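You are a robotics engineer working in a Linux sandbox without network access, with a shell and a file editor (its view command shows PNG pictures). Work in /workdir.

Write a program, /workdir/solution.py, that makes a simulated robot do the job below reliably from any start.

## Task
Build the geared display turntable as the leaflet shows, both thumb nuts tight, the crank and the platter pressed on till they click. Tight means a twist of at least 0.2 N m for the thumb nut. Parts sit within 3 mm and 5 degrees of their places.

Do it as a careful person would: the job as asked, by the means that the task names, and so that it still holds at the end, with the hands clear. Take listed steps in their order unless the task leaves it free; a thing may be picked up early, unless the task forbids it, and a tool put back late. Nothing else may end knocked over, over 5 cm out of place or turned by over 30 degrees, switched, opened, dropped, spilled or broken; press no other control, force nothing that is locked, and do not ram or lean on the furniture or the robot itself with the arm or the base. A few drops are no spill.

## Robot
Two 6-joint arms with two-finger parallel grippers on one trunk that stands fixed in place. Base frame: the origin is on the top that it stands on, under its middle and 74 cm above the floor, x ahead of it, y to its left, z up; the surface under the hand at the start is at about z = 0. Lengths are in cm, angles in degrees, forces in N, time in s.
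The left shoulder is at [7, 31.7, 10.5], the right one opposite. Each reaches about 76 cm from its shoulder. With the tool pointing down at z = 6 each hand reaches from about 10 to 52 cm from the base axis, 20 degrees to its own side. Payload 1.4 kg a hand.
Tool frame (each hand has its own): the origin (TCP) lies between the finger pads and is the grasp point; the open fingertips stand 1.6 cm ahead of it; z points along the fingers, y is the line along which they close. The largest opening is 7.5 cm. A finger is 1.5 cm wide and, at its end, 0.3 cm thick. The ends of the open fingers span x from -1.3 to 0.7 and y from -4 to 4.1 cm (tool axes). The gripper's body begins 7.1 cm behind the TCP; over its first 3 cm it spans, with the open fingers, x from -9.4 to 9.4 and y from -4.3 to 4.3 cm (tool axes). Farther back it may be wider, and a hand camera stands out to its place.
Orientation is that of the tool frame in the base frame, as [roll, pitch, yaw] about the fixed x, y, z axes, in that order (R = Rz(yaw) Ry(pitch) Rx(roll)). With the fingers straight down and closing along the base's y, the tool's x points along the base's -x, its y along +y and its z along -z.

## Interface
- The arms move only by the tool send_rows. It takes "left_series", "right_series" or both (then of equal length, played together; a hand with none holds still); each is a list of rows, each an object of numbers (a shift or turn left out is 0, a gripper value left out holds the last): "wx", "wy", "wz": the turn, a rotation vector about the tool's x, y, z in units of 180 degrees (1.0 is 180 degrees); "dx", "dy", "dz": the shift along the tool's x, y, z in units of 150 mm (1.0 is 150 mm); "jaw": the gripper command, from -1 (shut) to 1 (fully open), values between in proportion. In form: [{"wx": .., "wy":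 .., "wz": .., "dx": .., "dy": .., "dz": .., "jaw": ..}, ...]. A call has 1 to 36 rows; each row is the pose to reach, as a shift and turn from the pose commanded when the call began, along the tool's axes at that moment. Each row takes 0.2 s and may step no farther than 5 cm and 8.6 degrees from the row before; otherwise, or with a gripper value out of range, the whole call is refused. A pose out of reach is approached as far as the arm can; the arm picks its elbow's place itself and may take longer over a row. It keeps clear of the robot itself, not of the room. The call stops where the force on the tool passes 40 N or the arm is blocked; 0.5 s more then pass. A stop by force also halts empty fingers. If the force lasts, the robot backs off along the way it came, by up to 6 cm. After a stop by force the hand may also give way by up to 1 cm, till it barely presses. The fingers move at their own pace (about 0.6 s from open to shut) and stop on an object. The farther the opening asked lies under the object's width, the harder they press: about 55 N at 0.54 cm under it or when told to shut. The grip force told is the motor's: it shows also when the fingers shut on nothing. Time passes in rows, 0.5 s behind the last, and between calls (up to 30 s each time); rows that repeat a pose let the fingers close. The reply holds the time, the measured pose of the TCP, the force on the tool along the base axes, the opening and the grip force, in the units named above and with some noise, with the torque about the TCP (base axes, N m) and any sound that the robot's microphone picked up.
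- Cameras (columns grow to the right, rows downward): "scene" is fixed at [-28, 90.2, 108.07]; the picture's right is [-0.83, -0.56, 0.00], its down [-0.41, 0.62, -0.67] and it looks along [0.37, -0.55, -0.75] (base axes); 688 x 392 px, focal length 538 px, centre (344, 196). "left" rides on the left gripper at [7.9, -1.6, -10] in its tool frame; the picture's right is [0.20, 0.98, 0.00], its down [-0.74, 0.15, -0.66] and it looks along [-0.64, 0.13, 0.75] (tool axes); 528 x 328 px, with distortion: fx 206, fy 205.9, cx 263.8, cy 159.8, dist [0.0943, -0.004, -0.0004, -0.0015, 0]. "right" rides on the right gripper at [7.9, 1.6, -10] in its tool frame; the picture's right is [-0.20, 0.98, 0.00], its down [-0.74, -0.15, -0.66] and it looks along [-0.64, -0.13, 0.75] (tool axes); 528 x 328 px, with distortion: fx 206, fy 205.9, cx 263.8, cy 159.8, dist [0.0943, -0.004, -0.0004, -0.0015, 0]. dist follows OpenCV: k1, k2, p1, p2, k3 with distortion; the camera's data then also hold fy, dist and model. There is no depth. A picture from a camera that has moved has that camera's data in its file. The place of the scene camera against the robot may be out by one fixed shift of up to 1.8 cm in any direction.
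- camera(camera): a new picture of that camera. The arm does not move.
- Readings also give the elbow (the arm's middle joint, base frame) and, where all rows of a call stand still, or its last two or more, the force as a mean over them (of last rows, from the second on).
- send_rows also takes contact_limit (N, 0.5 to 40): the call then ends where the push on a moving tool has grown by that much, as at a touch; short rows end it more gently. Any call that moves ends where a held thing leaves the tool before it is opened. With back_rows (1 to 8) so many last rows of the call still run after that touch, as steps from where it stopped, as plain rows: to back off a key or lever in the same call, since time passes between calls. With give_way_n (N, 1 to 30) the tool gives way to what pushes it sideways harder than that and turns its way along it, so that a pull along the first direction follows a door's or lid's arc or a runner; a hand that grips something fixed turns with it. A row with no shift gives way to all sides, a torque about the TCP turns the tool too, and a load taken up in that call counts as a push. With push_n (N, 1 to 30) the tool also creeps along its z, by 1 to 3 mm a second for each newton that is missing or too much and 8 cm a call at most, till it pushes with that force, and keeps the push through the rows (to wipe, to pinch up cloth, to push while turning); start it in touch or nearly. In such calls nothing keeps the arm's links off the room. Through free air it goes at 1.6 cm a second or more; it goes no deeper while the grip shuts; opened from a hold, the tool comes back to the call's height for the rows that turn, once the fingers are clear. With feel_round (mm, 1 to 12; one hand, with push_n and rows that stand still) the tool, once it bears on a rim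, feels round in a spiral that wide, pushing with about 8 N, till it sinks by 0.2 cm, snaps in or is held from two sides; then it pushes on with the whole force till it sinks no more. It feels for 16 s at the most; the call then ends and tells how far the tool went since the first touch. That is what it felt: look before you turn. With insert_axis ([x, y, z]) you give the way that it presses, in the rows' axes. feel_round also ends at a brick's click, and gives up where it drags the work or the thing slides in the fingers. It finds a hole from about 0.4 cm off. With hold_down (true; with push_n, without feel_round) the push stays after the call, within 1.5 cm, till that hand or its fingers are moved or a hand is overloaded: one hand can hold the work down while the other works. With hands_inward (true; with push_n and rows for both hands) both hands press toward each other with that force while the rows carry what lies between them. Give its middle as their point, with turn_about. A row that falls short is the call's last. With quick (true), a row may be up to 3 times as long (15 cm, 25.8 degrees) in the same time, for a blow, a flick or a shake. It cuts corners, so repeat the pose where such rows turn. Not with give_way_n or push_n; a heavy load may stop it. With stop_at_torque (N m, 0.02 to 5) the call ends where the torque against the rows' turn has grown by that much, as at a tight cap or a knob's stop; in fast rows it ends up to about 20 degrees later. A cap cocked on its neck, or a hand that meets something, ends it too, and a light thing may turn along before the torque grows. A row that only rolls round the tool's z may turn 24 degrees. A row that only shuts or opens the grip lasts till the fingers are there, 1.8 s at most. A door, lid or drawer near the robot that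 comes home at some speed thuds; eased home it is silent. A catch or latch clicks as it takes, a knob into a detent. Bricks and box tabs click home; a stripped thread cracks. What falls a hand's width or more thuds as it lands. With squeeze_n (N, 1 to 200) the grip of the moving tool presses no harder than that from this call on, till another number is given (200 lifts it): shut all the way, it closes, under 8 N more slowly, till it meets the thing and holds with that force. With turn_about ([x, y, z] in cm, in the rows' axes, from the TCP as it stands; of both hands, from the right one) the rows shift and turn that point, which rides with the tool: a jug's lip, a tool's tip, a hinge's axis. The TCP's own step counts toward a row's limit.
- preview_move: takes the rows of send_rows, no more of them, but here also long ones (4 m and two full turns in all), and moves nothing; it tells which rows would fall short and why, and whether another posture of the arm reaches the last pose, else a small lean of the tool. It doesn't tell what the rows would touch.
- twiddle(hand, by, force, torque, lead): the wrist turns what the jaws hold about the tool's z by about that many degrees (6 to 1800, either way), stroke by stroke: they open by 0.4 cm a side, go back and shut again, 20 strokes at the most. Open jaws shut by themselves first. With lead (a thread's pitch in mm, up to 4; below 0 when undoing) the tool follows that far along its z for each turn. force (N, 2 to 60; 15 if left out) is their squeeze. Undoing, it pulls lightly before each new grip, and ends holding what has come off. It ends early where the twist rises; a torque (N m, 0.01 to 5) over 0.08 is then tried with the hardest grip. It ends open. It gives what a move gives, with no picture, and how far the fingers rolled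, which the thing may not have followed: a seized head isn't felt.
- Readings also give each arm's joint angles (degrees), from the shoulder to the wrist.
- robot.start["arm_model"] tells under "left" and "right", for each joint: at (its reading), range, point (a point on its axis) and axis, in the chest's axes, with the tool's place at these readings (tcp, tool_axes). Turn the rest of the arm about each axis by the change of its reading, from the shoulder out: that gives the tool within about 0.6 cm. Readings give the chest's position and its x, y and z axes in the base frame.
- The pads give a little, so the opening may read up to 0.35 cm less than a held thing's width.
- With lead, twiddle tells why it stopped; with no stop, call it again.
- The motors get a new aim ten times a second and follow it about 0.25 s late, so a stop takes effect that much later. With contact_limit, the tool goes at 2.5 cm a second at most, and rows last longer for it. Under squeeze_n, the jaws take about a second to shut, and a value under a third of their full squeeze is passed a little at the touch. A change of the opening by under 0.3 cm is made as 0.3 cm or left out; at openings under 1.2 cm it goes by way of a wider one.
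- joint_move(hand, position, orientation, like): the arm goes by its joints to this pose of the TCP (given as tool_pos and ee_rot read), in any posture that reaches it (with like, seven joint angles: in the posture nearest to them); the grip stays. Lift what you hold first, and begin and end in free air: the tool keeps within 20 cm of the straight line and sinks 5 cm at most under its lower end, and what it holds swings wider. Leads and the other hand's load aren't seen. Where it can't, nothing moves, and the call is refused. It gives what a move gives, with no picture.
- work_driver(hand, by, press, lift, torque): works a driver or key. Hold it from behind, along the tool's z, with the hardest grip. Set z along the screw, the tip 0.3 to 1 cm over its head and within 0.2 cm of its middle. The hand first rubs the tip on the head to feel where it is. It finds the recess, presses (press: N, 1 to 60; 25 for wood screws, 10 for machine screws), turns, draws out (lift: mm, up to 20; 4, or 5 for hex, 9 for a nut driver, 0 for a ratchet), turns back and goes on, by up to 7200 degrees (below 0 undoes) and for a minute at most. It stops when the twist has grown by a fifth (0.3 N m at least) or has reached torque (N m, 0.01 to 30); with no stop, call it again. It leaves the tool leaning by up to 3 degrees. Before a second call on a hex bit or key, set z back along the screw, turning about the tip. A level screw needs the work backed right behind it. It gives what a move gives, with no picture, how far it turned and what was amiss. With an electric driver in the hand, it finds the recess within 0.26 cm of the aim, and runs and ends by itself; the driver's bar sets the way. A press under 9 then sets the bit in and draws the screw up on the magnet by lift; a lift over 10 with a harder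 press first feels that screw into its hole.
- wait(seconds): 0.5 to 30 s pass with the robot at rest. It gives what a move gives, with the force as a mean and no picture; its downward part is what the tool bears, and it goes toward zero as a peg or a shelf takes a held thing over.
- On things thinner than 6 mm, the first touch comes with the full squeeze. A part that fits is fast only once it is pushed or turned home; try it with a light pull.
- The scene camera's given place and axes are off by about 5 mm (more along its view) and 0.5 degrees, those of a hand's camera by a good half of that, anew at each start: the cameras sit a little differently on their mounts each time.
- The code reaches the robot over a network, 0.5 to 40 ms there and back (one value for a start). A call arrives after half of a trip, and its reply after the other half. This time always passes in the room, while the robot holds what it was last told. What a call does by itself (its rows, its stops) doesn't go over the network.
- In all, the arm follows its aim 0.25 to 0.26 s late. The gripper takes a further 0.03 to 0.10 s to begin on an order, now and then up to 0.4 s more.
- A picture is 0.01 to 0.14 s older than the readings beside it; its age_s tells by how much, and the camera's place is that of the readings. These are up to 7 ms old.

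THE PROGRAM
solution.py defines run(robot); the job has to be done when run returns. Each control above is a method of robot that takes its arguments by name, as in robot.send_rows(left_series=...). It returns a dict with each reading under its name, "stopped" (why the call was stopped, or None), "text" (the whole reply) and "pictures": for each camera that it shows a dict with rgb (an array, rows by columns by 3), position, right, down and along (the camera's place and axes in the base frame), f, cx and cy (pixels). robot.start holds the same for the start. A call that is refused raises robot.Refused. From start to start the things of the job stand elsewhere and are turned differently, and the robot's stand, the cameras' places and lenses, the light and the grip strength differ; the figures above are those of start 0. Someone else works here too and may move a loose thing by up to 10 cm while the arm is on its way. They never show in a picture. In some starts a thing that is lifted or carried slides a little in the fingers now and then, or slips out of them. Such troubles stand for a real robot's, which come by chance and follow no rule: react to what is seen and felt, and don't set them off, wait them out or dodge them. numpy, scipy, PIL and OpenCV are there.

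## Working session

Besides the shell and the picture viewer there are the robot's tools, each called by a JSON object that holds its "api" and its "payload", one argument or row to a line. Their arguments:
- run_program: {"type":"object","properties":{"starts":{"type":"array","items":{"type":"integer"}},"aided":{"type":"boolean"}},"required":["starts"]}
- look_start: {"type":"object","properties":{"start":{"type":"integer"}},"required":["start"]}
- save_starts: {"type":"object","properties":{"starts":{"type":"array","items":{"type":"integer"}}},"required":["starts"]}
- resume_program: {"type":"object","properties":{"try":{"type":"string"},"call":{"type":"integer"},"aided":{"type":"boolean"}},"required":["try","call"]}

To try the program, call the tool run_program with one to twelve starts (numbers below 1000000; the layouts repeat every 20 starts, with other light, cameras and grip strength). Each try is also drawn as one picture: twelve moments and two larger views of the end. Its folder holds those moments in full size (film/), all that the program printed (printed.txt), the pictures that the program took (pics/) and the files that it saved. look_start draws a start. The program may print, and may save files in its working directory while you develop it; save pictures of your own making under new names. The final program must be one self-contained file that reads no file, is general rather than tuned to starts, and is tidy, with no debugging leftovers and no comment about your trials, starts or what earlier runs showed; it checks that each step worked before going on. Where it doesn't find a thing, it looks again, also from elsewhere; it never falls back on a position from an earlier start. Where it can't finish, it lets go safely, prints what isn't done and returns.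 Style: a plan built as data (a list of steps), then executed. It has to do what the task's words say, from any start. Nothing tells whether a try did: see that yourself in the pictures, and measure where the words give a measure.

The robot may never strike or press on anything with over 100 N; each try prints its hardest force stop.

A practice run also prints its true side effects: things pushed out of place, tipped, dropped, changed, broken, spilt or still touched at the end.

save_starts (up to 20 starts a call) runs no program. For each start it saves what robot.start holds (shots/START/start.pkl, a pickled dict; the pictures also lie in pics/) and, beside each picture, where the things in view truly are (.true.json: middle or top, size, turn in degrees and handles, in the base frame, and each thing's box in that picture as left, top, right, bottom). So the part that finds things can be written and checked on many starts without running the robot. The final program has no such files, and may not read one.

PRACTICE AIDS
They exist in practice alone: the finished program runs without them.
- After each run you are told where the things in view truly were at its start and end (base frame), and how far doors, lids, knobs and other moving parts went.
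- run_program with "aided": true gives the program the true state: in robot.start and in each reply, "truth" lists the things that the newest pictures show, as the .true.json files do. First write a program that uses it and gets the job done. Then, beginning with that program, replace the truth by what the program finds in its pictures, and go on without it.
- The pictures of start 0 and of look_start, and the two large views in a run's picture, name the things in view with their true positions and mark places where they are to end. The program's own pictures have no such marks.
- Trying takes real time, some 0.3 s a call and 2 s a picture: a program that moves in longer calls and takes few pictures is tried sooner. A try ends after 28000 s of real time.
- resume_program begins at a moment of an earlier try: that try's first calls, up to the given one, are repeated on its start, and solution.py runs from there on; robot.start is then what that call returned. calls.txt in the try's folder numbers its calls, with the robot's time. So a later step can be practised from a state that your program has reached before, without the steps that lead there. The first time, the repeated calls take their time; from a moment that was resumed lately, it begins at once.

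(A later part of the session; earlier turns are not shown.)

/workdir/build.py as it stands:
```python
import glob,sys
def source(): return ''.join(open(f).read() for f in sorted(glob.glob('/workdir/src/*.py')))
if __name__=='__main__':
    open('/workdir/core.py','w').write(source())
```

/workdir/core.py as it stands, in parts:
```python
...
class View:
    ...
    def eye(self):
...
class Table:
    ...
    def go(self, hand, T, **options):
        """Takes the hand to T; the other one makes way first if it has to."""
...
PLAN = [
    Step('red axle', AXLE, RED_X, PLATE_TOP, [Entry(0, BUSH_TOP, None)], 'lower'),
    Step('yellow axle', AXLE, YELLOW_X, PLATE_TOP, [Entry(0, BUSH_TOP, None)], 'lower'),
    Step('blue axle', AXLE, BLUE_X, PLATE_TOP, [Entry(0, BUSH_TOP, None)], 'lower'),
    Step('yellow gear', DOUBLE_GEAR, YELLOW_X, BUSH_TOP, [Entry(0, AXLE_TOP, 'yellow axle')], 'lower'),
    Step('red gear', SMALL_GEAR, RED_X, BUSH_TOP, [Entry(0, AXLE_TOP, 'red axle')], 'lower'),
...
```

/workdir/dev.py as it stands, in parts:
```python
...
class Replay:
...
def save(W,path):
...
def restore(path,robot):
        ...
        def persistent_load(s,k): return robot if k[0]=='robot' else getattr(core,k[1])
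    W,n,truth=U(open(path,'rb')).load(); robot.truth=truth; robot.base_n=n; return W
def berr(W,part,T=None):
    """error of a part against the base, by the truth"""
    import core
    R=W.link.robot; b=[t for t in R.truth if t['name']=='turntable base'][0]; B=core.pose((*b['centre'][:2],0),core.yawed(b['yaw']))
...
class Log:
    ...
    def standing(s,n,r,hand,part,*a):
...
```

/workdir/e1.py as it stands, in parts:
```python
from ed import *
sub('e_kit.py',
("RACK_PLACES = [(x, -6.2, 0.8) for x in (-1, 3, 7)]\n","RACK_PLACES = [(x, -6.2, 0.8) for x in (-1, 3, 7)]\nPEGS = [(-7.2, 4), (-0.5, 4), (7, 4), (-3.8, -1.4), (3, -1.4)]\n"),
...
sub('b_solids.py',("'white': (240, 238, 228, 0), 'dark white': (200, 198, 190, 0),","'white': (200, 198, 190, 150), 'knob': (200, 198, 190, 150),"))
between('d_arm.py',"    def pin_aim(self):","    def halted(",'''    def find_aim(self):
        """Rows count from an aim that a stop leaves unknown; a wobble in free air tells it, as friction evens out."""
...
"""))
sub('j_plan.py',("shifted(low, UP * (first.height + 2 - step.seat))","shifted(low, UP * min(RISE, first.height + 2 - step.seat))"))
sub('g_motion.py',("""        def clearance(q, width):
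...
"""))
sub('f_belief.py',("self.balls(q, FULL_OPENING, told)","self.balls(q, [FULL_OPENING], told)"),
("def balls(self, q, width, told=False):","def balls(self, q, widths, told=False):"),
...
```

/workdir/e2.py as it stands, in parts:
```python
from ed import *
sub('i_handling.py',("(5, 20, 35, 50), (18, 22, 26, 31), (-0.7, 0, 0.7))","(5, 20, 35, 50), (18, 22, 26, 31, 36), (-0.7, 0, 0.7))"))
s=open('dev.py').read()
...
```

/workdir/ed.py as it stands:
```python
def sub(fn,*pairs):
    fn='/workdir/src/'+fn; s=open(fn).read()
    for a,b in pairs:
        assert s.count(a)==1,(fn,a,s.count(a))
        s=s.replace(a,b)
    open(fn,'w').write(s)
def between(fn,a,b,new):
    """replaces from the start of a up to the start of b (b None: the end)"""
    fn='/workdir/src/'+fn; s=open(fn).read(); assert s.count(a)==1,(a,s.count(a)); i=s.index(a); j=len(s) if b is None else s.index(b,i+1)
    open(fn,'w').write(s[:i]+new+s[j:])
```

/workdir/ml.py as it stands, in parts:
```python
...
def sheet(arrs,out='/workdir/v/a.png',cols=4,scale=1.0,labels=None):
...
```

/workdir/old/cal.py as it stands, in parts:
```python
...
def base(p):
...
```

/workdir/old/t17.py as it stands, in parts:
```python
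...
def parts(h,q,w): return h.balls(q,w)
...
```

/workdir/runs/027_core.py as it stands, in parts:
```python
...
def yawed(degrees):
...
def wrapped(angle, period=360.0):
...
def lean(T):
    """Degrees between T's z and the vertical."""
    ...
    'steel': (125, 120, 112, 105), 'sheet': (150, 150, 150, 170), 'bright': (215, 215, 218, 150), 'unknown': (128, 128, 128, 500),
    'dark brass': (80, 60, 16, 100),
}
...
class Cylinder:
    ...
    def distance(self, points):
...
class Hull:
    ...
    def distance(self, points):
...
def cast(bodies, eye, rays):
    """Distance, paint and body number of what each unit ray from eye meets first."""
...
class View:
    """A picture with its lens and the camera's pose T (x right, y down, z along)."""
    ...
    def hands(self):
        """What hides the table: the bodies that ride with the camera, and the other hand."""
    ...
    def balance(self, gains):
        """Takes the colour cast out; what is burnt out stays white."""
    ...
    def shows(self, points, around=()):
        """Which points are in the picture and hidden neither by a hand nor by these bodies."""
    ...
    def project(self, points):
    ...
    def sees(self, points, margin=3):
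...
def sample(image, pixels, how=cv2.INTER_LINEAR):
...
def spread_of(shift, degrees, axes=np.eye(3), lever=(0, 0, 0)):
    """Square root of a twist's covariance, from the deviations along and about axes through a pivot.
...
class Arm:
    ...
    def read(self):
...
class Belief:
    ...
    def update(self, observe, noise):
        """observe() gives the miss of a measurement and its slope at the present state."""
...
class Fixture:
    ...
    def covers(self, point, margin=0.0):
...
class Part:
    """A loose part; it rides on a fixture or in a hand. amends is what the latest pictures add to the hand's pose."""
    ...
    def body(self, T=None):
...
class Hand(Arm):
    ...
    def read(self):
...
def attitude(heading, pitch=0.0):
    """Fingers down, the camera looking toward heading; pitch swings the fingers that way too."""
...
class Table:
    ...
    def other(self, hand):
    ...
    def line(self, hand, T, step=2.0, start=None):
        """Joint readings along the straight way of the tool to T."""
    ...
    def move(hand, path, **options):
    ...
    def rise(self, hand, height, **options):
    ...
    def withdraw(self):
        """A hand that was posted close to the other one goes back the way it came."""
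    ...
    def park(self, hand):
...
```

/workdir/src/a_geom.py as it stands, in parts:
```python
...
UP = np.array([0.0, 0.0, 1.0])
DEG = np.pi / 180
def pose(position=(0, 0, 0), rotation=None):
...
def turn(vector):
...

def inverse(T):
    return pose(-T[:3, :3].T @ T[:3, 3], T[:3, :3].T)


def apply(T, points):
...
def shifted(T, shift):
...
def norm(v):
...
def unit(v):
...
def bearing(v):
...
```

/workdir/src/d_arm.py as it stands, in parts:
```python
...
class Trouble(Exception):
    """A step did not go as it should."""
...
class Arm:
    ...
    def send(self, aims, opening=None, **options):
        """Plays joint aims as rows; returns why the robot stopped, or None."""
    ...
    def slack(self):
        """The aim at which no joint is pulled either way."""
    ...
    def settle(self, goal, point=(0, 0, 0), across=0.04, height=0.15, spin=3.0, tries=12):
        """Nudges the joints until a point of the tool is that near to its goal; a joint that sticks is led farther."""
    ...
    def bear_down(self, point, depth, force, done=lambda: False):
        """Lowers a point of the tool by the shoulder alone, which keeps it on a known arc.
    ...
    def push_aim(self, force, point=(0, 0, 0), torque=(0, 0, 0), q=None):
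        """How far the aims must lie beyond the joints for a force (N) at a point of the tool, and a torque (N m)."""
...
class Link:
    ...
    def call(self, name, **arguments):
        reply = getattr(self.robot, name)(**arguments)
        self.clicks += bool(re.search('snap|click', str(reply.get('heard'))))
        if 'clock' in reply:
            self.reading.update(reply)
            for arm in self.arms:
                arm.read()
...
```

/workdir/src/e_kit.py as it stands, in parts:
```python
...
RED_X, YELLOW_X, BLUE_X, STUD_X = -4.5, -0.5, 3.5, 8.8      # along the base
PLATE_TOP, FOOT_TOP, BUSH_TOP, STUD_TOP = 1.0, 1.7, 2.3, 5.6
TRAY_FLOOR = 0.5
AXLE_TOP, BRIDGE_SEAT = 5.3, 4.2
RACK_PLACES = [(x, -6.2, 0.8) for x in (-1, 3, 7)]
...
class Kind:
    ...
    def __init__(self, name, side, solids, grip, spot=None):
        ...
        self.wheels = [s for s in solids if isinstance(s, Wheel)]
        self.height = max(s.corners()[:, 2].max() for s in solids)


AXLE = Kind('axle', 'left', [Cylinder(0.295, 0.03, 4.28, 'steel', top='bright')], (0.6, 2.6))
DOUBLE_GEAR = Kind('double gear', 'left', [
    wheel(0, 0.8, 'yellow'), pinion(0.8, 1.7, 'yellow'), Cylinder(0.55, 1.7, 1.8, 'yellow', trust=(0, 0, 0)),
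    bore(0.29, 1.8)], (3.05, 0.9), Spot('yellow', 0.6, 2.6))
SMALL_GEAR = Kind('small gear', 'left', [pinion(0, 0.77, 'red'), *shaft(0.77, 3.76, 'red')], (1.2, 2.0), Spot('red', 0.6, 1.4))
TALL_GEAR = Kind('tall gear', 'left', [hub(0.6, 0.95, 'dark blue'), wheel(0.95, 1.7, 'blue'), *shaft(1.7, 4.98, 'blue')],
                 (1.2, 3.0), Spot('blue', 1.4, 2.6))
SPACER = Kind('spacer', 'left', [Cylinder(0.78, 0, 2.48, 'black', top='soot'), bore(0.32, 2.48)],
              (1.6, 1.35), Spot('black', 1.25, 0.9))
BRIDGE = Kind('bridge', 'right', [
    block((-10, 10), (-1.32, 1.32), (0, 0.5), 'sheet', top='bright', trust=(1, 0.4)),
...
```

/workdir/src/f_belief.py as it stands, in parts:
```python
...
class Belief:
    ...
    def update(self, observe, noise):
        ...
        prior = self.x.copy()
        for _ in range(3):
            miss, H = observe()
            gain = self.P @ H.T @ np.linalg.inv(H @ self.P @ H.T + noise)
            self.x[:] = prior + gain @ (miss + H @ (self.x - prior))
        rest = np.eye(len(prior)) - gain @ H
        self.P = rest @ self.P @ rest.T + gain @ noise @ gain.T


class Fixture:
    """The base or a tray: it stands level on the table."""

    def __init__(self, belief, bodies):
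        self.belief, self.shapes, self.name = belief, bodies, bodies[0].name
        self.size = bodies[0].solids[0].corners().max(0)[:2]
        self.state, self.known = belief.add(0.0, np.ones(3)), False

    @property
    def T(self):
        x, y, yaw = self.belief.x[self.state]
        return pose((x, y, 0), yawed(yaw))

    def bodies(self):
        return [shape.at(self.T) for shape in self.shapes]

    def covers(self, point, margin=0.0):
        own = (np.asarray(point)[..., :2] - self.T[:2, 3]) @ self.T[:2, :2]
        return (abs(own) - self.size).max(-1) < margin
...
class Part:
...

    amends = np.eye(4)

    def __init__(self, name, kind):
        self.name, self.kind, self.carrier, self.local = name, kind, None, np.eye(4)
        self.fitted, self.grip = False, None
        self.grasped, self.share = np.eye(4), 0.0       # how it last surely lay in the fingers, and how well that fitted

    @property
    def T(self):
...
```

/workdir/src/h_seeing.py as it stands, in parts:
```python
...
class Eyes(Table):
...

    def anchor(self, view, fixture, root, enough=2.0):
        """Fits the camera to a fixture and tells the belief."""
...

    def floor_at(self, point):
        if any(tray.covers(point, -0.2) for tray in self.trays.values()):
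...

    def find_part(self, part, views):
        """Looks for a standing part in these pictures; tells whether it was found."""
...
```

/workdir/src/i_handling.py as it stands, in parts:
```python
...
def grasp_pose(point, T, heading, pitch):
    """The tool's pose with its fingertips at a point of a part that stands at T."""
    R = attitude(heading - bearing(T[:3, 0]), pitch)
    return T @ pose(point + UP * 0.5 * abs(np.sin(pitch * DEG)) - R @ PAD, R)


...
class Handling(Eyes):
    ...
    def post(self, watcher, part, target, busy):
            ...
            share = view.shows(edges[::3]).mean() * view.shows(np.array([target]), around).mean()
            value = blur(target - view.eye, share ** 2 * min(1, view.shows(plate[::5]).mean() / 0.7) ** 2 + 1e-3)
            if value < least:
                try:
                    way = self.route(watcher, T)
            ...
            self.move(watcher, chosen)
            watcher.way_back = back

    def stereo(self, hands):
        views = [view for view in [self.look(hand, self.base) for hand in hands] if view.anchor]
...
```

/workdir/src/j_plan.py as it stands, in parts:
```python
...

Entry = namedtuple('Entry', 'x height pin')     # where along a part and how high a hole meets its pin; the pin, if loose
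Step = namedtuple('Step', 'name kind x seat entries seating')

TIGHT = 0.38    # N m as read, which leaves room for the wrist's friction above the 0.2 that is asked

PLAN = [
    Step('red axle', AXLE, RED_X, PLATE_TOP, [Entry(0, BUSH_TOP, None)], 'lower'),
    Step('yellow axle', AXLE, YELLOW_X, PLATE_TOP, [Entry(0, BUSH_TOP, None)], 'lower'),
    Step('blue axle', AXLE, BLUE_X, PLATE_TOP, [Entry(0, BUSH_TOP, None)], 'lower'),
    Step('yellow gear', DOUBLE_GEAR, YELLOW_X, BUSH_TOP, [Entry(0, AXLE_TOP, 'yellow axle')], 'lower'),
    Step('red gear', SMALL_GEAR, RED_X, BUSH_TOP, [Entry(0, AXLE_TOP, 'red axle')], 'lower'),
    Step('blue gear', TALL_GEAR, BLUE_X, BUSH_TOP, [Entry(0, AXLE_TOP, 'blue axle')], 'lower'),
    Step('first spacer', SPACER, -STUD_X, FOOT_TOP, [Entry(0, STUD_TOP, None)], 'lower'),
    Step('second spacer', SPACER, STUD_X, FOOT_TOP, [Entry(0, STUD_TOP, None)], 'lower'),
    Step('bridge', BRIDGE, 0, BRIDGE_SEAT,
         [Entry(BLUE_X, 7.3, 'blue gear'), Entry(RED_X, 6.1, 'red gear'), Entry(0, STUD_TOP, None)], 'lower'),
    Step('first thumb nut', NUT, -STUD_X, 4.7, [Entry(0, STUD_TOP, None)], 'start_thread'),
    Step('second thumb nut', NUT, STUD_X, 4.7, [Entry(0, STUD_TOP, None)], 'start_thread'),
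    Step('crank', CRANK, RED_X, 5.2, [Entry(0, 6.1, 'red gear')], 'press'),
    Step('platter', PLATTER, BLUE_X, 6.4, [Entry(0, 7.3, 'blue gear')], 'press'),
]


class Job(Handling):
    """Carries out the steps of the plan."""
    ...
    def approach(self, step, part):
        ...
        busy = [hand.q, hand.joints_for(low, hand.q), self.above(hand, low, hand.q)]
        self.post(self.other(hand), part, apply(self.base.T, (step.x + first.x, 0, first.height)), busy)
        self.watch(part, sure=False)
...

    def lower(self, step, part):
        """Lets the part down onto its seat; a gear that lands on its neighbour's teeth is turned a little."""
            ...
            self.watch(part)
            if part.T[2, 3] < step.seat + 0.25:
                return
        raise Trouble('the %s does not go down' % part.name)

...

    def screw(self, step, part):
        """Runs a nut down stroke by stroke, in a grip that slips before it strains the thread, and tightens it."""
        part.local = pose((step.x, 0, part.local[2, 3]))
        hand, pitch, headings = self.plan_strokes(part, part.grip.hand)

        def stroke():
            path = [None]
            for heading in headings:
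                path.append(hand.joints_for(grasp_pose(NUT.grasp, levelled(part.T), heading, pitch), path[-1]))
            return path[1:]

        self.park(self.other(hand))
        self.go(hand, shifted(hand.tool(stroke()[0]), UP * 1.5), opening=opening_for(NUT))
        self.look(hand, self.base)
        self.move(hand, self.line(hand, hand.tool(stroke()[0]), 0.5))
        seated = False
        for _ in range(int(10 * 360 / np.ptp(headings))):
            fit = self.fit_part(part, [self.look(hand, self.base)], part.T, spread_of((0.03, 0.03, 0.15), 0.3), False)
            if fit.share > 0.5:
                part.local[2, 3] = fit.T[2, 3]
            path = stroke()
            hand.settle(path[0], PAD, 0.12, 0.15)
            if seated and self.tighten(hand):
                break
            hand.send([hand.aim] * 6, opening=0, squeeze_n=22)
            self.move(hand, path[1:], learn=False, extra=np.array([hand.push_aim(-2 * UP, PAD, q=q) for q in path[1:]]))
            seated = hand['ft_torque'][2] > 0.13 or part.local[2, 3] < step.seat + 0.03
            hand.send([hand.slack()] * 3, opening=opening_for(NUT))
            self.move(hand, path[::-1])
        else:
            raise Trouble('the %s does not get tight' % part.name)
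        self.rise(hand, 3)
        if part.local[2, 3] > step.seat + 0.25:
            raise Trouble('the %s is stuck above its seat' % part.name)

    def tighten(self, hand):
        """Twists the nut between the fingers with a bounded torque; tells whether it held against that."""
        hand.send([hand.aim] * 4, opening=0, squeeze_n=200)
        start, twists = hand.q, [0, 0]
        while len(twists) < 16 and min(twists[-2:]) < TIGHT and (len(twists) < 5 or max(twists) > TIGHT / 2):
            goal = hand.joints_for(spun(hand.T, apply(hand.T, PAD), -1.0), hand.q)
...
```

View /workdir/v/a.png

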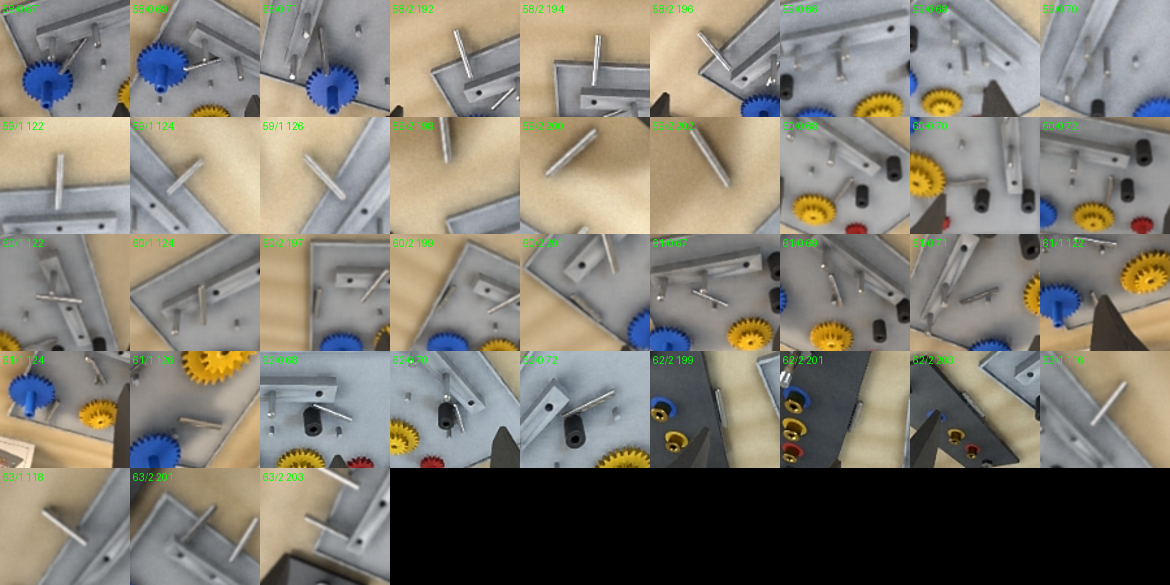

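```bash
cd /workdir; cat > e3.py <<'EOF'
from ed import *
sub('a_geom.py',
('''def inverse(T):''','''def tipped(axis):
    """The least rotation that takes the vertical to axis."""
    return turn(unit(np.cross(UP, axis)) * np.arccos(np.clip(axis[2], -1, 1)))


def inverse(T):'''),
("'dark brass': (80, 60, 16, 100)","'dark brass': (80, 60, 16, 250)"))
sub('d_arm.py',
('''        reply = getattr(self.robot, name)(**arguments)
''','''        try:
            reply = getattr(self.robot, name)(**arguments)
        except self.robot.Refused as refusal:
            raise Trouble('the robot refused a move: %s' % refusal) from refusal
'''))
sub('f_belief.py',
('''    amends = np.eye(4)

    def __init__(self, name, kind):
        self.name, self.kind, self.carrier, self.local = name, kind, None, np.eye(4)
        self.fitted, self.grip = False, None
        self.grasped, self.share = np.eye(4), 0.0       # how it last surely lay in the fingers, and how well that fitted
''','''    def __init__(self, name, kind):
        self.name, self.kind, self.carrier = name, kind, None
        self.local, self.amends, self.fitted, self.grip = np.eye(4), np.eye(4), False, None
        self.grasped, self.share = np.eye(4), 0.0       # how it last surely lay in the fingers, and how well that fitted
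        self.posts, self.turns = [], 0.0                # from where the free hand has watched it; how far it has been screwed
'''))
sub('i_handling.py',
('''    R = attitude(heading - bearing(T[:3, 0]), pitch)
    return T @ pose(point + UP * 0.5 * abs(np.sin(pitch * DEG)) - R @ PAD, R)
''','''    R = tipped(T[:3, 2]) @ attitude(heading, pitch)
    return pose(apply(T, point + UP * 0.5 * abs(np.sin(pitch * DEG))) + UP * 0.2 * norm(T[:2, 2]) - R @ PAD, R)
'''),
('''            value = blur(target - view.eye, share ** 2 * min(1, view.shows(plate[::5]).mean() / 0.7) ** 2 + 1e-3)
''','''            value = blur(target - view.eye, share ** 2 * min(1, view.shows(plate[::5]).mean() / 0.7) ** 2 + 1e-3)
            value *= 1 + sum(np.exp(-(norm(view.eye - used) / 8) ** 2) for used in part.posts)
'''),
('''            watcher.way_back = back
''','''            watcher.way_back = back
            part.posts.append((watcher.T @ watcher.mount)[:3, 3])
'''))
sub('j_plan.py',
('''Entry = namedtuple('Entry', 'x height pin')     # where along a part and how high a hole meets its pin; the pin, if loose
''','''# An entry tells where along a part and how high a hole meets its pin, how deep it must sink, and the pin if that is loose.
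Entry = namedtuple('Entry', 'x height depth pin')
'''),
('''TIGHT = 0.38    # N m as read, which leaves room for the wrist's friction above the 0.2 that is asked
''','''TIGHT = 0.38        # N m as read, which leaves room for the wrist's friction above the 0.2 that is asked
THREAD_TURNS = 6    # from the start of the thread to the nut's seat
'''))
between('j_plan.py','PLAN = [','class Job(','''PLAN = [
    Step('red axle', AXLE, RED_X, PLATE_TOP, [Entry(0, BUSH_TOP, 0.35, None)], 'lower'),
    Step('yellow axle', AXLE, YELLOW_X, PLATE_TOP, [Entry(0, BUSH_TOP, 0.35, None)], 'lower'),
    Step('blue axle', AXLE, BLUE_X, PLATE_TOP, [Entry(0, BUSH_TOP, 0.35, None)], 'lower'),
    Step('yellow gear', DOUBLE_GEAR, YELLOW_X, BUSH_TOP, [Entry(0, AXLE_TOP, 0.35, 'yellow axle')], 'lower'),
    Step('red gear', SMALL_GEAR, RED_X, BUSH_TOP, [Entry(0, AXLE_TOP, 0.35, 'red axle')], 'lower'),
    Step('blue gear', TALL_GEAR, BLUE_X, BUSH_TOP, [Entry(0, AXLE_TOP, 0.35, 'blue axle')], 'lower'),
    Step('first spacer', SPACER, -STUD_X, FOOT_TOP, [Entry(0, STUD_TOP, 0.35, None)], 'lower'),
    Step('second spacer', SPACER, STUD_X, FOOT_TOP, [Entry(0, STUD_TOP, 0.35, None)], 'lower'),
    Step('bridge', BRIDGE, 0, BRIDGE_SEAT, [Entry(BLUE_X, BLUE_TOP, 0.35, 'blue gear'), Entry(RED_X, RED_TOP, 0.15, 'red gear'),
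                                            Entry(0, STUD_TOP, 0.15, None)], 'lower'),
    Step('first thumb nut', NUT, -STUD_X, NUT_SEAT, [Entry(0, STUD_TOP, 0.15, None)], 'start_thread'),
    Step('second thumb nut', NUT, STUD_X, NUT_SEAT, [Entry(0, STUD_TOP, 0.15, None)], 'start_thread'),
    Step('crank', CRANK, RED_X, 5.2, [Entry(0, RED_TOP, 0.3, 'red gear')], 'press'),
    Step('platter', PLATTER, BLUE_X, 6.4, [Entry(0, BLUE_TOP, 0.3, 'blue gear')], 'press'),
]


''')
sub('e_kit.py',('AXLE_TOP, BRIDGE_SEAT = 5.3, 4.2','AXLE_TOP, RED_TOP, BLUE_TOP, BRIDGE_SEAT, NUT_SEAT = 5.3, 6.1, 7.3, 4.2, 4.7'))
between('j_plan.py',"        self.post(self.other(hand), part, apply","    def lower(self",'''        for _ in range(3):
            self.withdraw()
            self.post(self.other(hand), part, apply(self.base.T, (step.x + first.x, 0, first.height)), busy)
            if len(self.watch(part, sure=False)) == 2:
                break
        self.hover(part, self.spot(step, first), (first.x, 0, 0), 0.9, 0.08)

    def enter(self, step, part, entry):
        """Gets one of the part's holes onto its pin; after a miss it tries nearer and farther, where the cameras are least sure."""
        hand, hole = part.carrier, (entry.x, 0, 0)
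        sight = unit((part.T - hand.T @ hand.mount)[:3, 3] * (1, 1, 0)) @ self.base.T[:3, :3]
        for offset in (0, 0.15, -0.15, 0):
            for across in (0.03, 0.04, 0.05, 0.07):
                views = self.watch(part)
                if entry.pin and across == 0.03:
                    self.refit_fitted(self.part(entry.pin), views)
                if self.hover(part, self.spot(step, entry) + sight * offset, hole, 0.3, across):
                    break
            hand.bear_down(apply(part.local, hole), apply(part.T, hole)[2] - entry.height + entry.depth + 0.25, 5)
            self.watch(part)
            if apply(part.T, hole)[2] < entry.height - entry.depth:
                return
            self.rise(hand, entry.height + 0.5 - min(entry.height, apply(part.T, hole)[2]), learn=False)
        raise Trouble('the %s does not go on' % part.name)

''')
sub('j_plan.py',('if part.T[2, 3] < step.seat + 0.25:\n                return\n        raise Trouble(\'the %s does not go down','if part.T[2, 3] < step.seat + 0.45:\n                return\n        raise Trouble(\'the %s does not go down'))
between('j_plan.py',"    def screw(self","    def tighten(self",'''    def screw(self, step, part):
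        """Runs a nut down stroke by stroke, in a grip that slips before it strains the thread, and tightens it."""
        part.put(self.base.T @ pose((step.x, 0, step.seat)))
        hand, pitch, headings = self.plan_strokes(part, part.grip.hand)

        def stroke(count):
            path = [None]
            for heading in headings[:count]:
                path.append(hand.joints_for(grasp_pose(NUT.grasp, part.T, heading, pitch), path[-1]))
                if path[-1] is None:
                    raise Trouble('the %s is out of reach' % part.name)
            return path[1:]

        self.park(self.other(hand))
        self.go(hand, shifted(hand.tool(stroke(1)[0]), UP * 2), opening=opening_for(NUT))
        self.locate(hand, self.base)
        self.move(hand, self.line(hand, hand.tool(stroke(1)[0]), 0.5))
        snug, most = False, part.turns + THREAD_TURNS + 3
        while part.turns < most:
            snug = snug or part.turns > THREAD_TURNS - 0.6
            self.look(hand, self.base)
            path = stroke(11 if snug else len(headings))
            hand.settle(path[0], PAD, 0.12, 0.15)
            if snug and self.tighten(hand):
                break
            hand.send([hand.aim] * 6, opening=0, squeeze_n=22)
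            if not hand.holds(NUT):
                part.fitted, part.turns = False, 0.0
                raise Trouble('the %s is not on its stud' % part.name)
            part.turns += (headings[0] - headings[len(path) - 1]) / 360
            self.move(hand, path[1:], learn=False, extra=np.array([hand.push_aim(-2 * UP, PAD, q=q) for q in path[1:]]))
            snug = hand['ft_torque'][2] > 0.13
            hand.send([hand.slack()] * 3, opening=opening_for(NUT))
            self.move(hand, path[::-1])
        else:
            raise Trouble('the %s does not get tight' % part.name)
        self.rise(hand, 3)
        if part.turns < THREAD_TURNS - 2.5:
            raise Trouble('the %s is stuck above its seat' % part.name)

''')
sub('h_seeing.py',('''    def anchor(self, view, fixture, root, enough=2.0):''','''    def locate(self, hand, fixture):
        """As look, where the fixture has to be seen."""
        view = self.look(hand, fixture)
        if not view.anchor:
            raise Trouble('the %s is not where it was' % fixture.name)
        return view

    def anchor(self, view, fixture, root, enough=2.0):'''))
EOF
python e3.py; python build.py; ps aux | grep t43 | wc -l; ls -la v/fits027.pkl; grep -n "tighten\|strokes" runs/027_start47/log.txt
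```

```text
4
177:  strokes right 10 [155.86, -24.14]
178:  tighten 704 716 True
196:  strokes right 10 [145.31, -34.69]
197:  tighten 872 879 False
198:  tighten 890 896 TrueTraceback (most recent call last):
  File "/workdir/e3.py", line 2, in <module>
    sub('a_geom.py',
    ~~~^^^^^^^^^^^^^
    ('''def inverse(T):''','''def tipped(axis):
    ^^^^^^^^^^^^^^^^^^^^^^^^^^^^^^^^^^^^^^^^^^^
    ...<4 lines>...
    def inverse(T):'''),
    ^^^^^^^^^^^^^^^^^^^^
    ("'dark brass': (80, 60, 16, 100)","'dark brass': (80, 60, 16, 250)"))
    ^^^^^^^^^^^^^^^^^^^^^^^^^^^^^^^^^^^^^^^^^^^^^^^^^^^^^^^^^^^^^^^^^^^^^^
  File "/workdir/ed.py", line 4, in sub
    assert s.count(a)==1,(fn,a,s.count(a))
           ^^^^^^^^^^^^^
AssertionError: ('/workdir/src/a_geom.py', "'dark brass': (80, 60, 16, 100)", 0)
ls: cannot access 'v/fits027.pkl': No such file or directory
```

```bash
cd /workdir; python - <<'EOF'
s=open('e3.py').read()
s=s.replace('''def inverse(T):\'\'\'),
("'dark brass': (80, 60, 16, 100)"''','''def inverse(T):\'\'\'))
sub('b_solids.py',("'dark brass': (80, 60, 16, 100)"''')
open('e3.py','w').write(s)
EOF
python e3.py && python build.py && python -c "import core" && grep -n "tighten" runs/027_start5[03]/log.txt | head -20; cat t42.py
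```

```text
runs/027_start50/log.txt:175:  tighten 671 685 True
runs/027_start50/log.txt:178:  tighten 701 706 True
runs/027_start53/log.txt:179:  tighten 725 732 False
runs/027_start53/log.txt:182:  tighten 761 768 True
runs/027_start53/log.txt:185:  tighten 787 792 True
import dev,glob,os,re,numpy as np
for d in sorted(glob.glob('runs/02[67]_start*')):
    run=os.path.basename(d); log=open(d+'/log.txt').read(); s,c=dev.read(run)
    sp=[abs(float(a)-float(b)) for a,b in re.findall(r'strokes \w+ \d+ \[(\S+), (\S+)\]',log)]
    for (a,b),span in zip(re.findall(r'screw (\d+) (\d+)',log),sp):
        out=[]
        for n in range(int(a),int(b)):
            nm,kw,r=c[n-1]
            if kw.get('squeeze_n')==22:
                side=[k for k in kw if 'series' in k][0][:-7]; r2=c[n][2]
                out.append('%.2f'%r2[side+'_ft_torque'][2]+('!' if r2['stopped'] else ''))
            if kw.get('squeeze_n')==200: out.append('T')
        k=len([o for o in out if o!='T'])
        print(run[-2:],round(span),round(k*span/360,1),*[o.replace('0.','.') for o in out])
```

```bash
cd /workdir; cat > t46.py <<'EOF'
# caches the drop cases: anchored views (uint8) with state and truth
from tl import *
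import dev,t44,core,os
os.makedirs('v/drops',exist_ok=True)
last=None
for run,k,a,b,z,t,tray in t44.cases():
    if t is None: continue
    if run!=last: R=dev.Replay(run); last=run
    W=dev.restore(f'runs/{run}/state{k}.pkl',R); R.n=R.base_n; part=W.parts[k]; last_T=part.T; part.carrier=None; views=[]
    fx=W.trays[part.kind.side]
    for n in range(a,b):
        nm,kw,r=R.calls[n]
        if nm=='camera':
            R.n=n; v=W.look(W.hands[kw['camera']],fx); views.append((r['pictures'][kw['camera']],v.T,v.anchor and v.relative,v.riding,v.passing,v.hand.gains) if False else dict(pic=r['pictures'][kw['camera']],T=v.T,rel=v.relative if v.anchor else None,riding=v.riding,passing=v.passing,side=kw['camera']))
        else:
            W.link.reading.update(r)
            for arm in W.link.arms: arm.read()
    name=t['name']; allt=[u for n in range(a,b) for u in R.calls[n][2].get('truth') or [] if u['name']==name]
    dev.save(W,f'v/drops/{run[-2:]}_{k}.state'); pickle.dump(dict(views=views,truth=t,all=allt,tray=tray,last=last_T,k=k),open(f'v/drops/{run[-2:]}_{k}.pkl','wb'))
    print(run[-2:],k,[v['rel'] is not None for v in views],end='; ',flush=True)
EOF
timeout 570 python t46.py; ls -la v/fits027.pkl
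```

```text
Traceback (most recent call last):
  File "/workdir/t46.py", line 14, in <module>
    R.n=n; v=W.look(W.hands[kw['camera']],fx); views.append((r['pictures'][kw['camera']],v.T,v.anchor and v.relative,v.riding,v.passing,v.hand.gains) if False else dict(pic=r['pictures'][kw['camera']],T=v.T,rel=v.relative if v.anchor else None,riding=v.riding,passing=v.passing,side=kw['camera']))
             ~~~~~~^^^^^^^^^^^^^^^^^^^^^^^^^^
  File "/workdir/core.py", line 1457, in look
    if self.anchor(view, fixture, np.linalg.cholesky(spread), enough=0.72 + search):
       ~~~~~~~~~~~^^^^^^^^^^^^^^^^^^^^^^^^^^^^^^^^^^^^^^^^^^^^^^^^^^^^^^^^^^^^^^^^^
  File "/workdir/core.py", line 1471, in anchor
    fit = Fitter([view], self.standing(), root, marks=self.marks(fixture)).run(3, enough)
                         ~~~~~~~~~~~~~^^
  File "/workdir/core.py", line 1188, in standing
    [part.body() for part in self.parts if isinstance(part.carrier, Fixture) and part is not but]
     ~~~~~~~~~^^
  File "/workdir/core.py", line 1045, in body
    return self.kind.body.at(self.T if T is None else T, self.name)
                             ^^^^^^
  File "/workdir/core.py", line 1038, in T
    return self.amends @ self.carrier.T @ self.local
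           ^^^^^^^^^^^
AttributeError: 'Part' object has no attribute 'amends'
ls: cannot access 'v/fits027.pkl': No such file or directory
```

```bash
cd /workdir; python - <<'EOF'
s=open('dev.py').read()
s=s.replace("robot.base_n=n; return W","robot.base_n=n\n    for p in W.parts:\n        for k,v in vars(core.Part('',None)).items(): vars(p).setdefault(k,v)\n    return W")
open('dev.py','w').write(s)
EOF
timeout 570 python t46.py; ls -la v/fits027.pkl
```

```text
58 0 [True, True, True]; 58 6 [True, True]; 58 4 [True, True, True]; 58 1 [True, True, True]; 58 5 [True, True, True]; 58 7 [True, True, True]; 58 3 [True, True, True]; 58 2 [True, True, True]; 58 9 [True, True, True]; 58 11 [True, True, True]; 58 10 [True, True, True]; 58 12 [True, True, True]; 59 0 [True, True, True]; 59 6 [True, True, True]; 59 4 [True, True, True]; 59 1 [True, True, True]; 59 5 [True, True, True]; 59 7 [True, True, True]; 59 3 [True, True, True]; 59 2 [True, True, True]; 59 9 [True, True, True]; 59 11 [True, True, True]; 59 8 [True, True, True]; 59 10 [True, True, True]; 59 12 [True, True, True]; 60 0 [True, True, True]; 60 6 [True, True, True]; 60 4 [True, True, True]; 60 1 [True, True]; 60 5 [True, True, True]; 60 7 [True, True, True]; 60 3 [True, True, True]; 60 2 [True, True, True]; 60 9 [True, True, True]; 60 8 [True, True, True]; 60 10 [True, True, True]; 60 12 [True, True, True]; 61 0 [True, True, True]; 61 6 [True, True, True]; 61 4 [True, True, True]; 61 1 [True, True, True]; 61 5 [True, True, True]; 61 7 [True, True, True]; 61 3 [True, True, True]; 61 2 [True, True, True]; 61 9 [True, True, True]; 61 11 [True, True, True]; 61 10 [True, True, True]; 61 12 [True, True, True]; 62 0 [True, True, True]; 62 6 [True, True, True]; 62 4 [True, True, True]; 62 1 [True, True, True]; 62 5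 [True, True, True]; 62 7 [True, True, True]; 62 3 [True, True, True]; 62 2 [True, True, True]; 62 9 [True, True, True]; 62 11 [True, True, True]; 62 8 [True, True]; 62 10 [True, True, True]; 62 12 [True, True, True]; 63 0 [True, True]; 63 6 [True, True, True]; 63 4 [True, True, True]; 63 1 [True, True]; 63 5 [True, True, True]; 63 7 [True, True, True]; 63 3 [True, True, True]; 63 2 [True, True]; 63 9 [True, True, True]; 63 11 [True, True, True]; 63 8 [True, True, True]; 63 12 [True, True, True]; ls: cannot access 'v/fits027.pkl': No such file or directory
```

```bash
cd /workdir; cat > src/h_tracing.py <<'EOF'


# ---------------------------------------------------------------- looking for what has moved or fallen

def standing_out(kind, view, known):
    """Per pixel: above 0 where it differs from its surroundings as the part would, 0 where known things explain that."""
    usual = cv2.medianBlur(view.rgb.clip(0, 255).astype(np.uint8), 2 * int(12 * kind.across) + 1)
    odd = np.clip(norm(view.rgb - usual) / 45, 0, 1) * (likeness(kind.spot.colour, view.rgb) if kind.spot else 1)
    pixels = np.stack(np.meshgrid(*[np.arange(0.5, n, 2) for n in view.size]), -1)
    rays = view.rays(pixels)
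    depth, paint, owner = cast(known + view.hands, view.eye, rays)
    height = np.where(owner < 0, 0, view.eye[2] + rays[:, 2] * np.minimum(depth, 999))
    relief = (height + paint).reshape(pixels.shape[:2]).astype(np.float32)
    plain = (cv2.morphologyEx(relief, cv2.MORPH_GRADIENT, np.ones((3, 3))) < 0.1) & (height < 2).reshape(relief.shape)
    return ((odd - 0.3) * cv2.resize(plain.astype(np.float32), odd.shape[::-1])).astype(np.float32)


class Tracing(Eyes):
    """Finds things again after they were moved or dropped."""

    def tumbles(self, kind, views, around, count=6):
        """The poses near around, standing or lying, in which a part best covers what stands out in the pictures."""
        random, middle = np.random.default_rng(0), kind.body.middle
        corners = np.vstack([s.corners() for s in kind.body.solids]) - middle
        points = random.uniform(corners.min(0) - 0.9, corners.max(0) + 0.9, (4000, 3))
        depth = kind.body.distance(points + middle)
        points = np.vstack([points[depth < 0][:40], points[(depth > 0.4) & (depth < 0.9)][:40]])
        maps = [standing_out(kind, view, self.standing()) for view in views]

        def lowest(R):
            return (R.as_matrix()[:, 2] @ corners.T).min(1)

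        def score(at, R, step=1):
            world = np.einsum('nij,kj->nki', R.as_matrix(), points[::step]) + at[:, None]
            marks = np.mean([sample(m, v.project(world)) * v.sees(at)[:, None] for m, v in zip(maps, views)], 0)
            inside, outside = np.split(marks, 2, 1)
            afloat = at[:, 2] + lowest(R) - self.floor_at(at)
            return inside.mean(1) - outside.clip(0).mean(1) - (-0.35 - afloat).clip(0) - 0.02 * afloat

        n = 40000
        angles = np.c_[random.uniform(0, 360, n), random.choice((0, 0, 90, 90, 90), n) + random.normal(0, 12, n), random.uniform(0, 360, n)]
        R, at = Rotation.from_euler('zyz', angles, degrees=True), around + random.normal(0, 7, (n, 3))
        at[:, 2] = self.floor_at(at) - lowest(R) + random.exponential(0.4, n)
        value = score(at, R, 4)
        for spread, keep in ((0.5, 300), (0.35, 80), (0.25, 40), (0.15, 20), (0.1, 20), (0.06, 12), (0, count)):
            best = []
            for k in np.argsort(-value)[:3000]:
                if len(best) < keep and (norm(at[best] - at[k]) > (0.4 if spread else 1.5)).all():
                    best.append(k)
            if not spread:
                return [pose(at[k], R[int(k)].as_matrix()) @ pose(-middle) for k in best]
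            best = np.repeat(best, 30)
            steps = random.normal(0, spread, (2, len(best), 3)) * (np.arange(len(best)) % 30 > 0)[:, None]
            at, R = at[best] + steps[0], Rotation.from_rotvec(steps[1] * 1.3 / kind.body.reach) * R[best]
            value = score(at, R)
EOF
python - <<'EOF'
from ed import *
sub('e_kit.py',('''        self.height = max(s.corners()[:, 2].max() for s in solids)
''','''        _, self.across, self.height = np.vstack([s.corners() for s in solids]).max(0) * (2, 2, 1)
'''))
between('h_seeing.py','    def floor_at(self','    def find_part(self','''    def floor_at(self, points):
        on_tray = np.any([tray.covers(points, -0.2) for tray in self.trays.values()], 0)
        return np.where(on_tray, TRAY_FLOOR, PLATE_TOP * self.base.covers(points, -0.2))

''')
EOF
python build.py; cat > t47.py <<'EOF'
from tl import *
import dev,core,glob,sys
class R0: 
    Refused=Exception
def load(f):
    W=dev.restore(f[:-4]+'.state',R0()); W.__class__=type('J',(Job,Tracing),{}) if not issubclass(Job,Tracing) else Job
    d=pickle.load(open(f,'rb')); views=[]
    for v in d['views']:
        u=View(v['pic']); u.hand=W.hands[v['side']]; u.balance(u.hand.gains); u.riding,u.passing=v['riding'],v['passing']; u.anchor=W.trays[v['side']] if v['rel'] is not None else None
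        u.anchor=W.trays[W.parts[d['k']].kind.side]; u.relative=v['rel']; u.T=u.anchor.T@v['rel']; views.append(u)
    tr=d['tray']; TT=pose((*tr['centre'][:2],0),yawed(tr['yaw'])); fx=views[0].anchor
    if abs(wrapped(tr['yaw']-bearing(fx.T[:3,0])))>90: TT=TT@pose(rotation=yawed(180))
    conv=fx.T@inverse(TT)
    return W,d,views,conv
def match(d,conv,kind,T):
    c=apply(T,UP*kind.height/2); t=min(d['all'],key=lambda t:norm(apply(conv,t['centre'])-c))
    return norm(apply(conv,t['centre'])-c),t['tilt'],norm(np.subtract(t['centre'],d['truth']['centre']))<.3
def cases(names):
    for f in sorted(glob.glob('v/drops/*.pkl')):
        k=int(f[:-4].split('_')[1])
        if PLAN[k].kind.name in names or f[8:-4] in names: yield f
if __name__=='__main__':
  for f in cases(sys.argv[1:]):
    W,d,views,conv=load(f); part=W.parts[d['k']]; kind=part.kind; t0=time.process_time()
    L=W.tumbles(kind,views,d['last'][:3,3]); t1=time.process_time(); out=[]
    for T in L:
        e0=match(d,conv,kind,T)[0]
        fit=W.fit_part(part,views,T,spread_of(0.25,5,lever=-T[:3,2]*kind.height/2))
        e,tilt,own=match(d,conv,kind,fit.T); out.append(f"{fit.share:.2f}/{fit.found:.0f} "+(f"[{e0:.2f}>{e:.2f} {lean(fit.T):.0f}v{tilt}{'*' if own else ''}]" if min(e,e0)<1.5 else '-'))
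    print(f[8:-4],d['truth']['tilt'],f'{t1-t0:.1f}s {time.process_time()-t1:.1f}s',' | '.join(out),flush=True)
EOF
timeout 570 python t47.py axle
```

```text
58_0 64 3.3s 0.4s 0.68/146 -
58_1 0 2.1s 1.5s 0.67/143 - | 0.69/62 - | 0.77/69 [0.64>1.04 32v0*] | 0.71/115 - | 0.75/153 -
58_2 69 1.7s 1.3s 0.71/145 - | 0.66/132 - | 0.60/127 - | 0.65/140 -
59_0 0 2.1s 1.1s 0.85/175 [0.27>0.16 1v0*] | 0.65/114 - | 0.42/85 -
59_1 110 1.8s 1.4s 0.83/159 [0.39>0.26 1v0] | 0.61/126 [0.32>0.33 115v110*] | 0.62/135 - | 0.59/128 - | 0.40/82 -
59_2 90 1.7s 1.6s 0.62/133 - | 0.81/171 [0.10>0.10 1v0] | 0.64/129 [0.22>0.23 115v110] | 0.47/101 - | 0.63/125 - | 0.50/102 -
60_0 90 1.5s 0.2s 0.56/42 -
60_1 90 0.9s 0.8s 0.68/93 - | 0.40/55 - | 0.54/77 - | 0.60/77 -
60_2 90 1.8s 0.6s 0.59/130 - | 0.59/119 -
61_0 90 1.6s 0.5s 0.73/147 [0.30>0.23 97v90*] | 0.68/76 -
61_1 90 1.7s 1.1s 0.55/53 - | 0.45/96 - | 0.69/138 [0.41>0.12 88v90] | 0.39/80 -
61_2 0 1.4s 1.1s 0.62/135 - | 0.71/148 - | 0.54/59 - | 0.58/115 -
62_0 90 1.6s 1.4s 0.67/137 [1.02>0.99 123v90*] | 0.74/143 - | 0.78/130 - | 0.57/52 - | 0.81/138 -
62_1 0 1.2s 1.2s 0.65/123 - | 0.57/120 - | 0.47/102 - | 0.69/140 [0.76>0.64 75v90]
62_2 90 1.9s 1.6s 0.72/150 - | 0.72/137 [1.42>1.26 49v90] | 0.71/149 - | 0.59/112 - | 0.75/162 - | 0.83/147 -
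63_0 0 1.3s 0.8s 0.64/20 [0.95>1.02 37v0*] | 0.51/73 - | 0.51/69 - | 0.50/71 -
63_1 109 1.3s 0.6s 0.44/63 - | 0.71/48 - | 0.54/73 [0.20>0.15 107v109*]
63_2 90 0.9s 0.7s 0.44/64 - | 0.61/39 - | 0.56/79 [0.30>0.36 108v108] | 0.58/38 -
```

```bash
cd /workdir; cat ml.py | head -30; cat > t48.py <<'EOF'
from t47 import *
ims=[]
for f in cases(sys.argv[1:]):
    W,d,views,conv=load(f); kind=W.parts[d['k']].kind; L=W.tumbles(kind,views,d['last'][:3,3])
    for v in views[:2]:
        m=standing_out(kind,v,W.standing()); c=v.project(apply(conv,d['truth']['centre'])); x,y=np.clip(c,(130,100),(398,228)).astype(int)
        a=v.rgb.clip(0,255).astype(np.uint8).copy(); b=np.dstack([(m.clip(0)*360).clip(0,255),(m.clip(0)*360).clip(0,255),(m==0)*110]).astype(np.uint8)
        for T in L:
            p=v.project(apply(T,[(0,0,0),(0,0,kind.height)])).astype(int); cv2.line(a,tuple(p[0].tolist()),tuple(p[1].tolist()),(255,0,255),1)
        cv2.circle(b,tuple(c.astype(int).tolist()),22,(0,255,0),1)
        ims+=[a[y-100:y+100,x-130:x+130],b[y-100:y+100,x-130:x+130]]
sheet(ims,cols=4,scale=1.2)
EOF
python t48.py 58_2 60_0 60_1 62_0
```

```text
import pickle, numpy as np
from PIL import Image, ImageDraw
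def load(run): return pickle.load(open(f'runs/{run}/log.pkl','rb'))
def pics(D,tag=None):
    return [e for e in D['log'] if e['r'].get('pictures') and (tag is None or e['tag']==tag)]
def sheet(arrs,out='/workdir/v/a.png',cols=4,scale=1.0,labels=None):
    ims=[Image.fromarray(a).resize((int(a.shape[1]*scale),int(a.shape[0]*scale)),Image.BICUBIC) for a in arrs]
    w=max(i.width for i in ims);h=max(i.height for i in ims)
    W=Image.new('RGB',(w*cols,h*((len(ims)+cols-1)//cols)))
    for i,im in enumerate(ims):
        ImageDraw.Draw(im).text((3,3),str(i if labels is None else labels[i]),fill=(0,255,0))
        W.paste(im,(w*(i%cols),h*(i//cols)))
    W.save(out)
```

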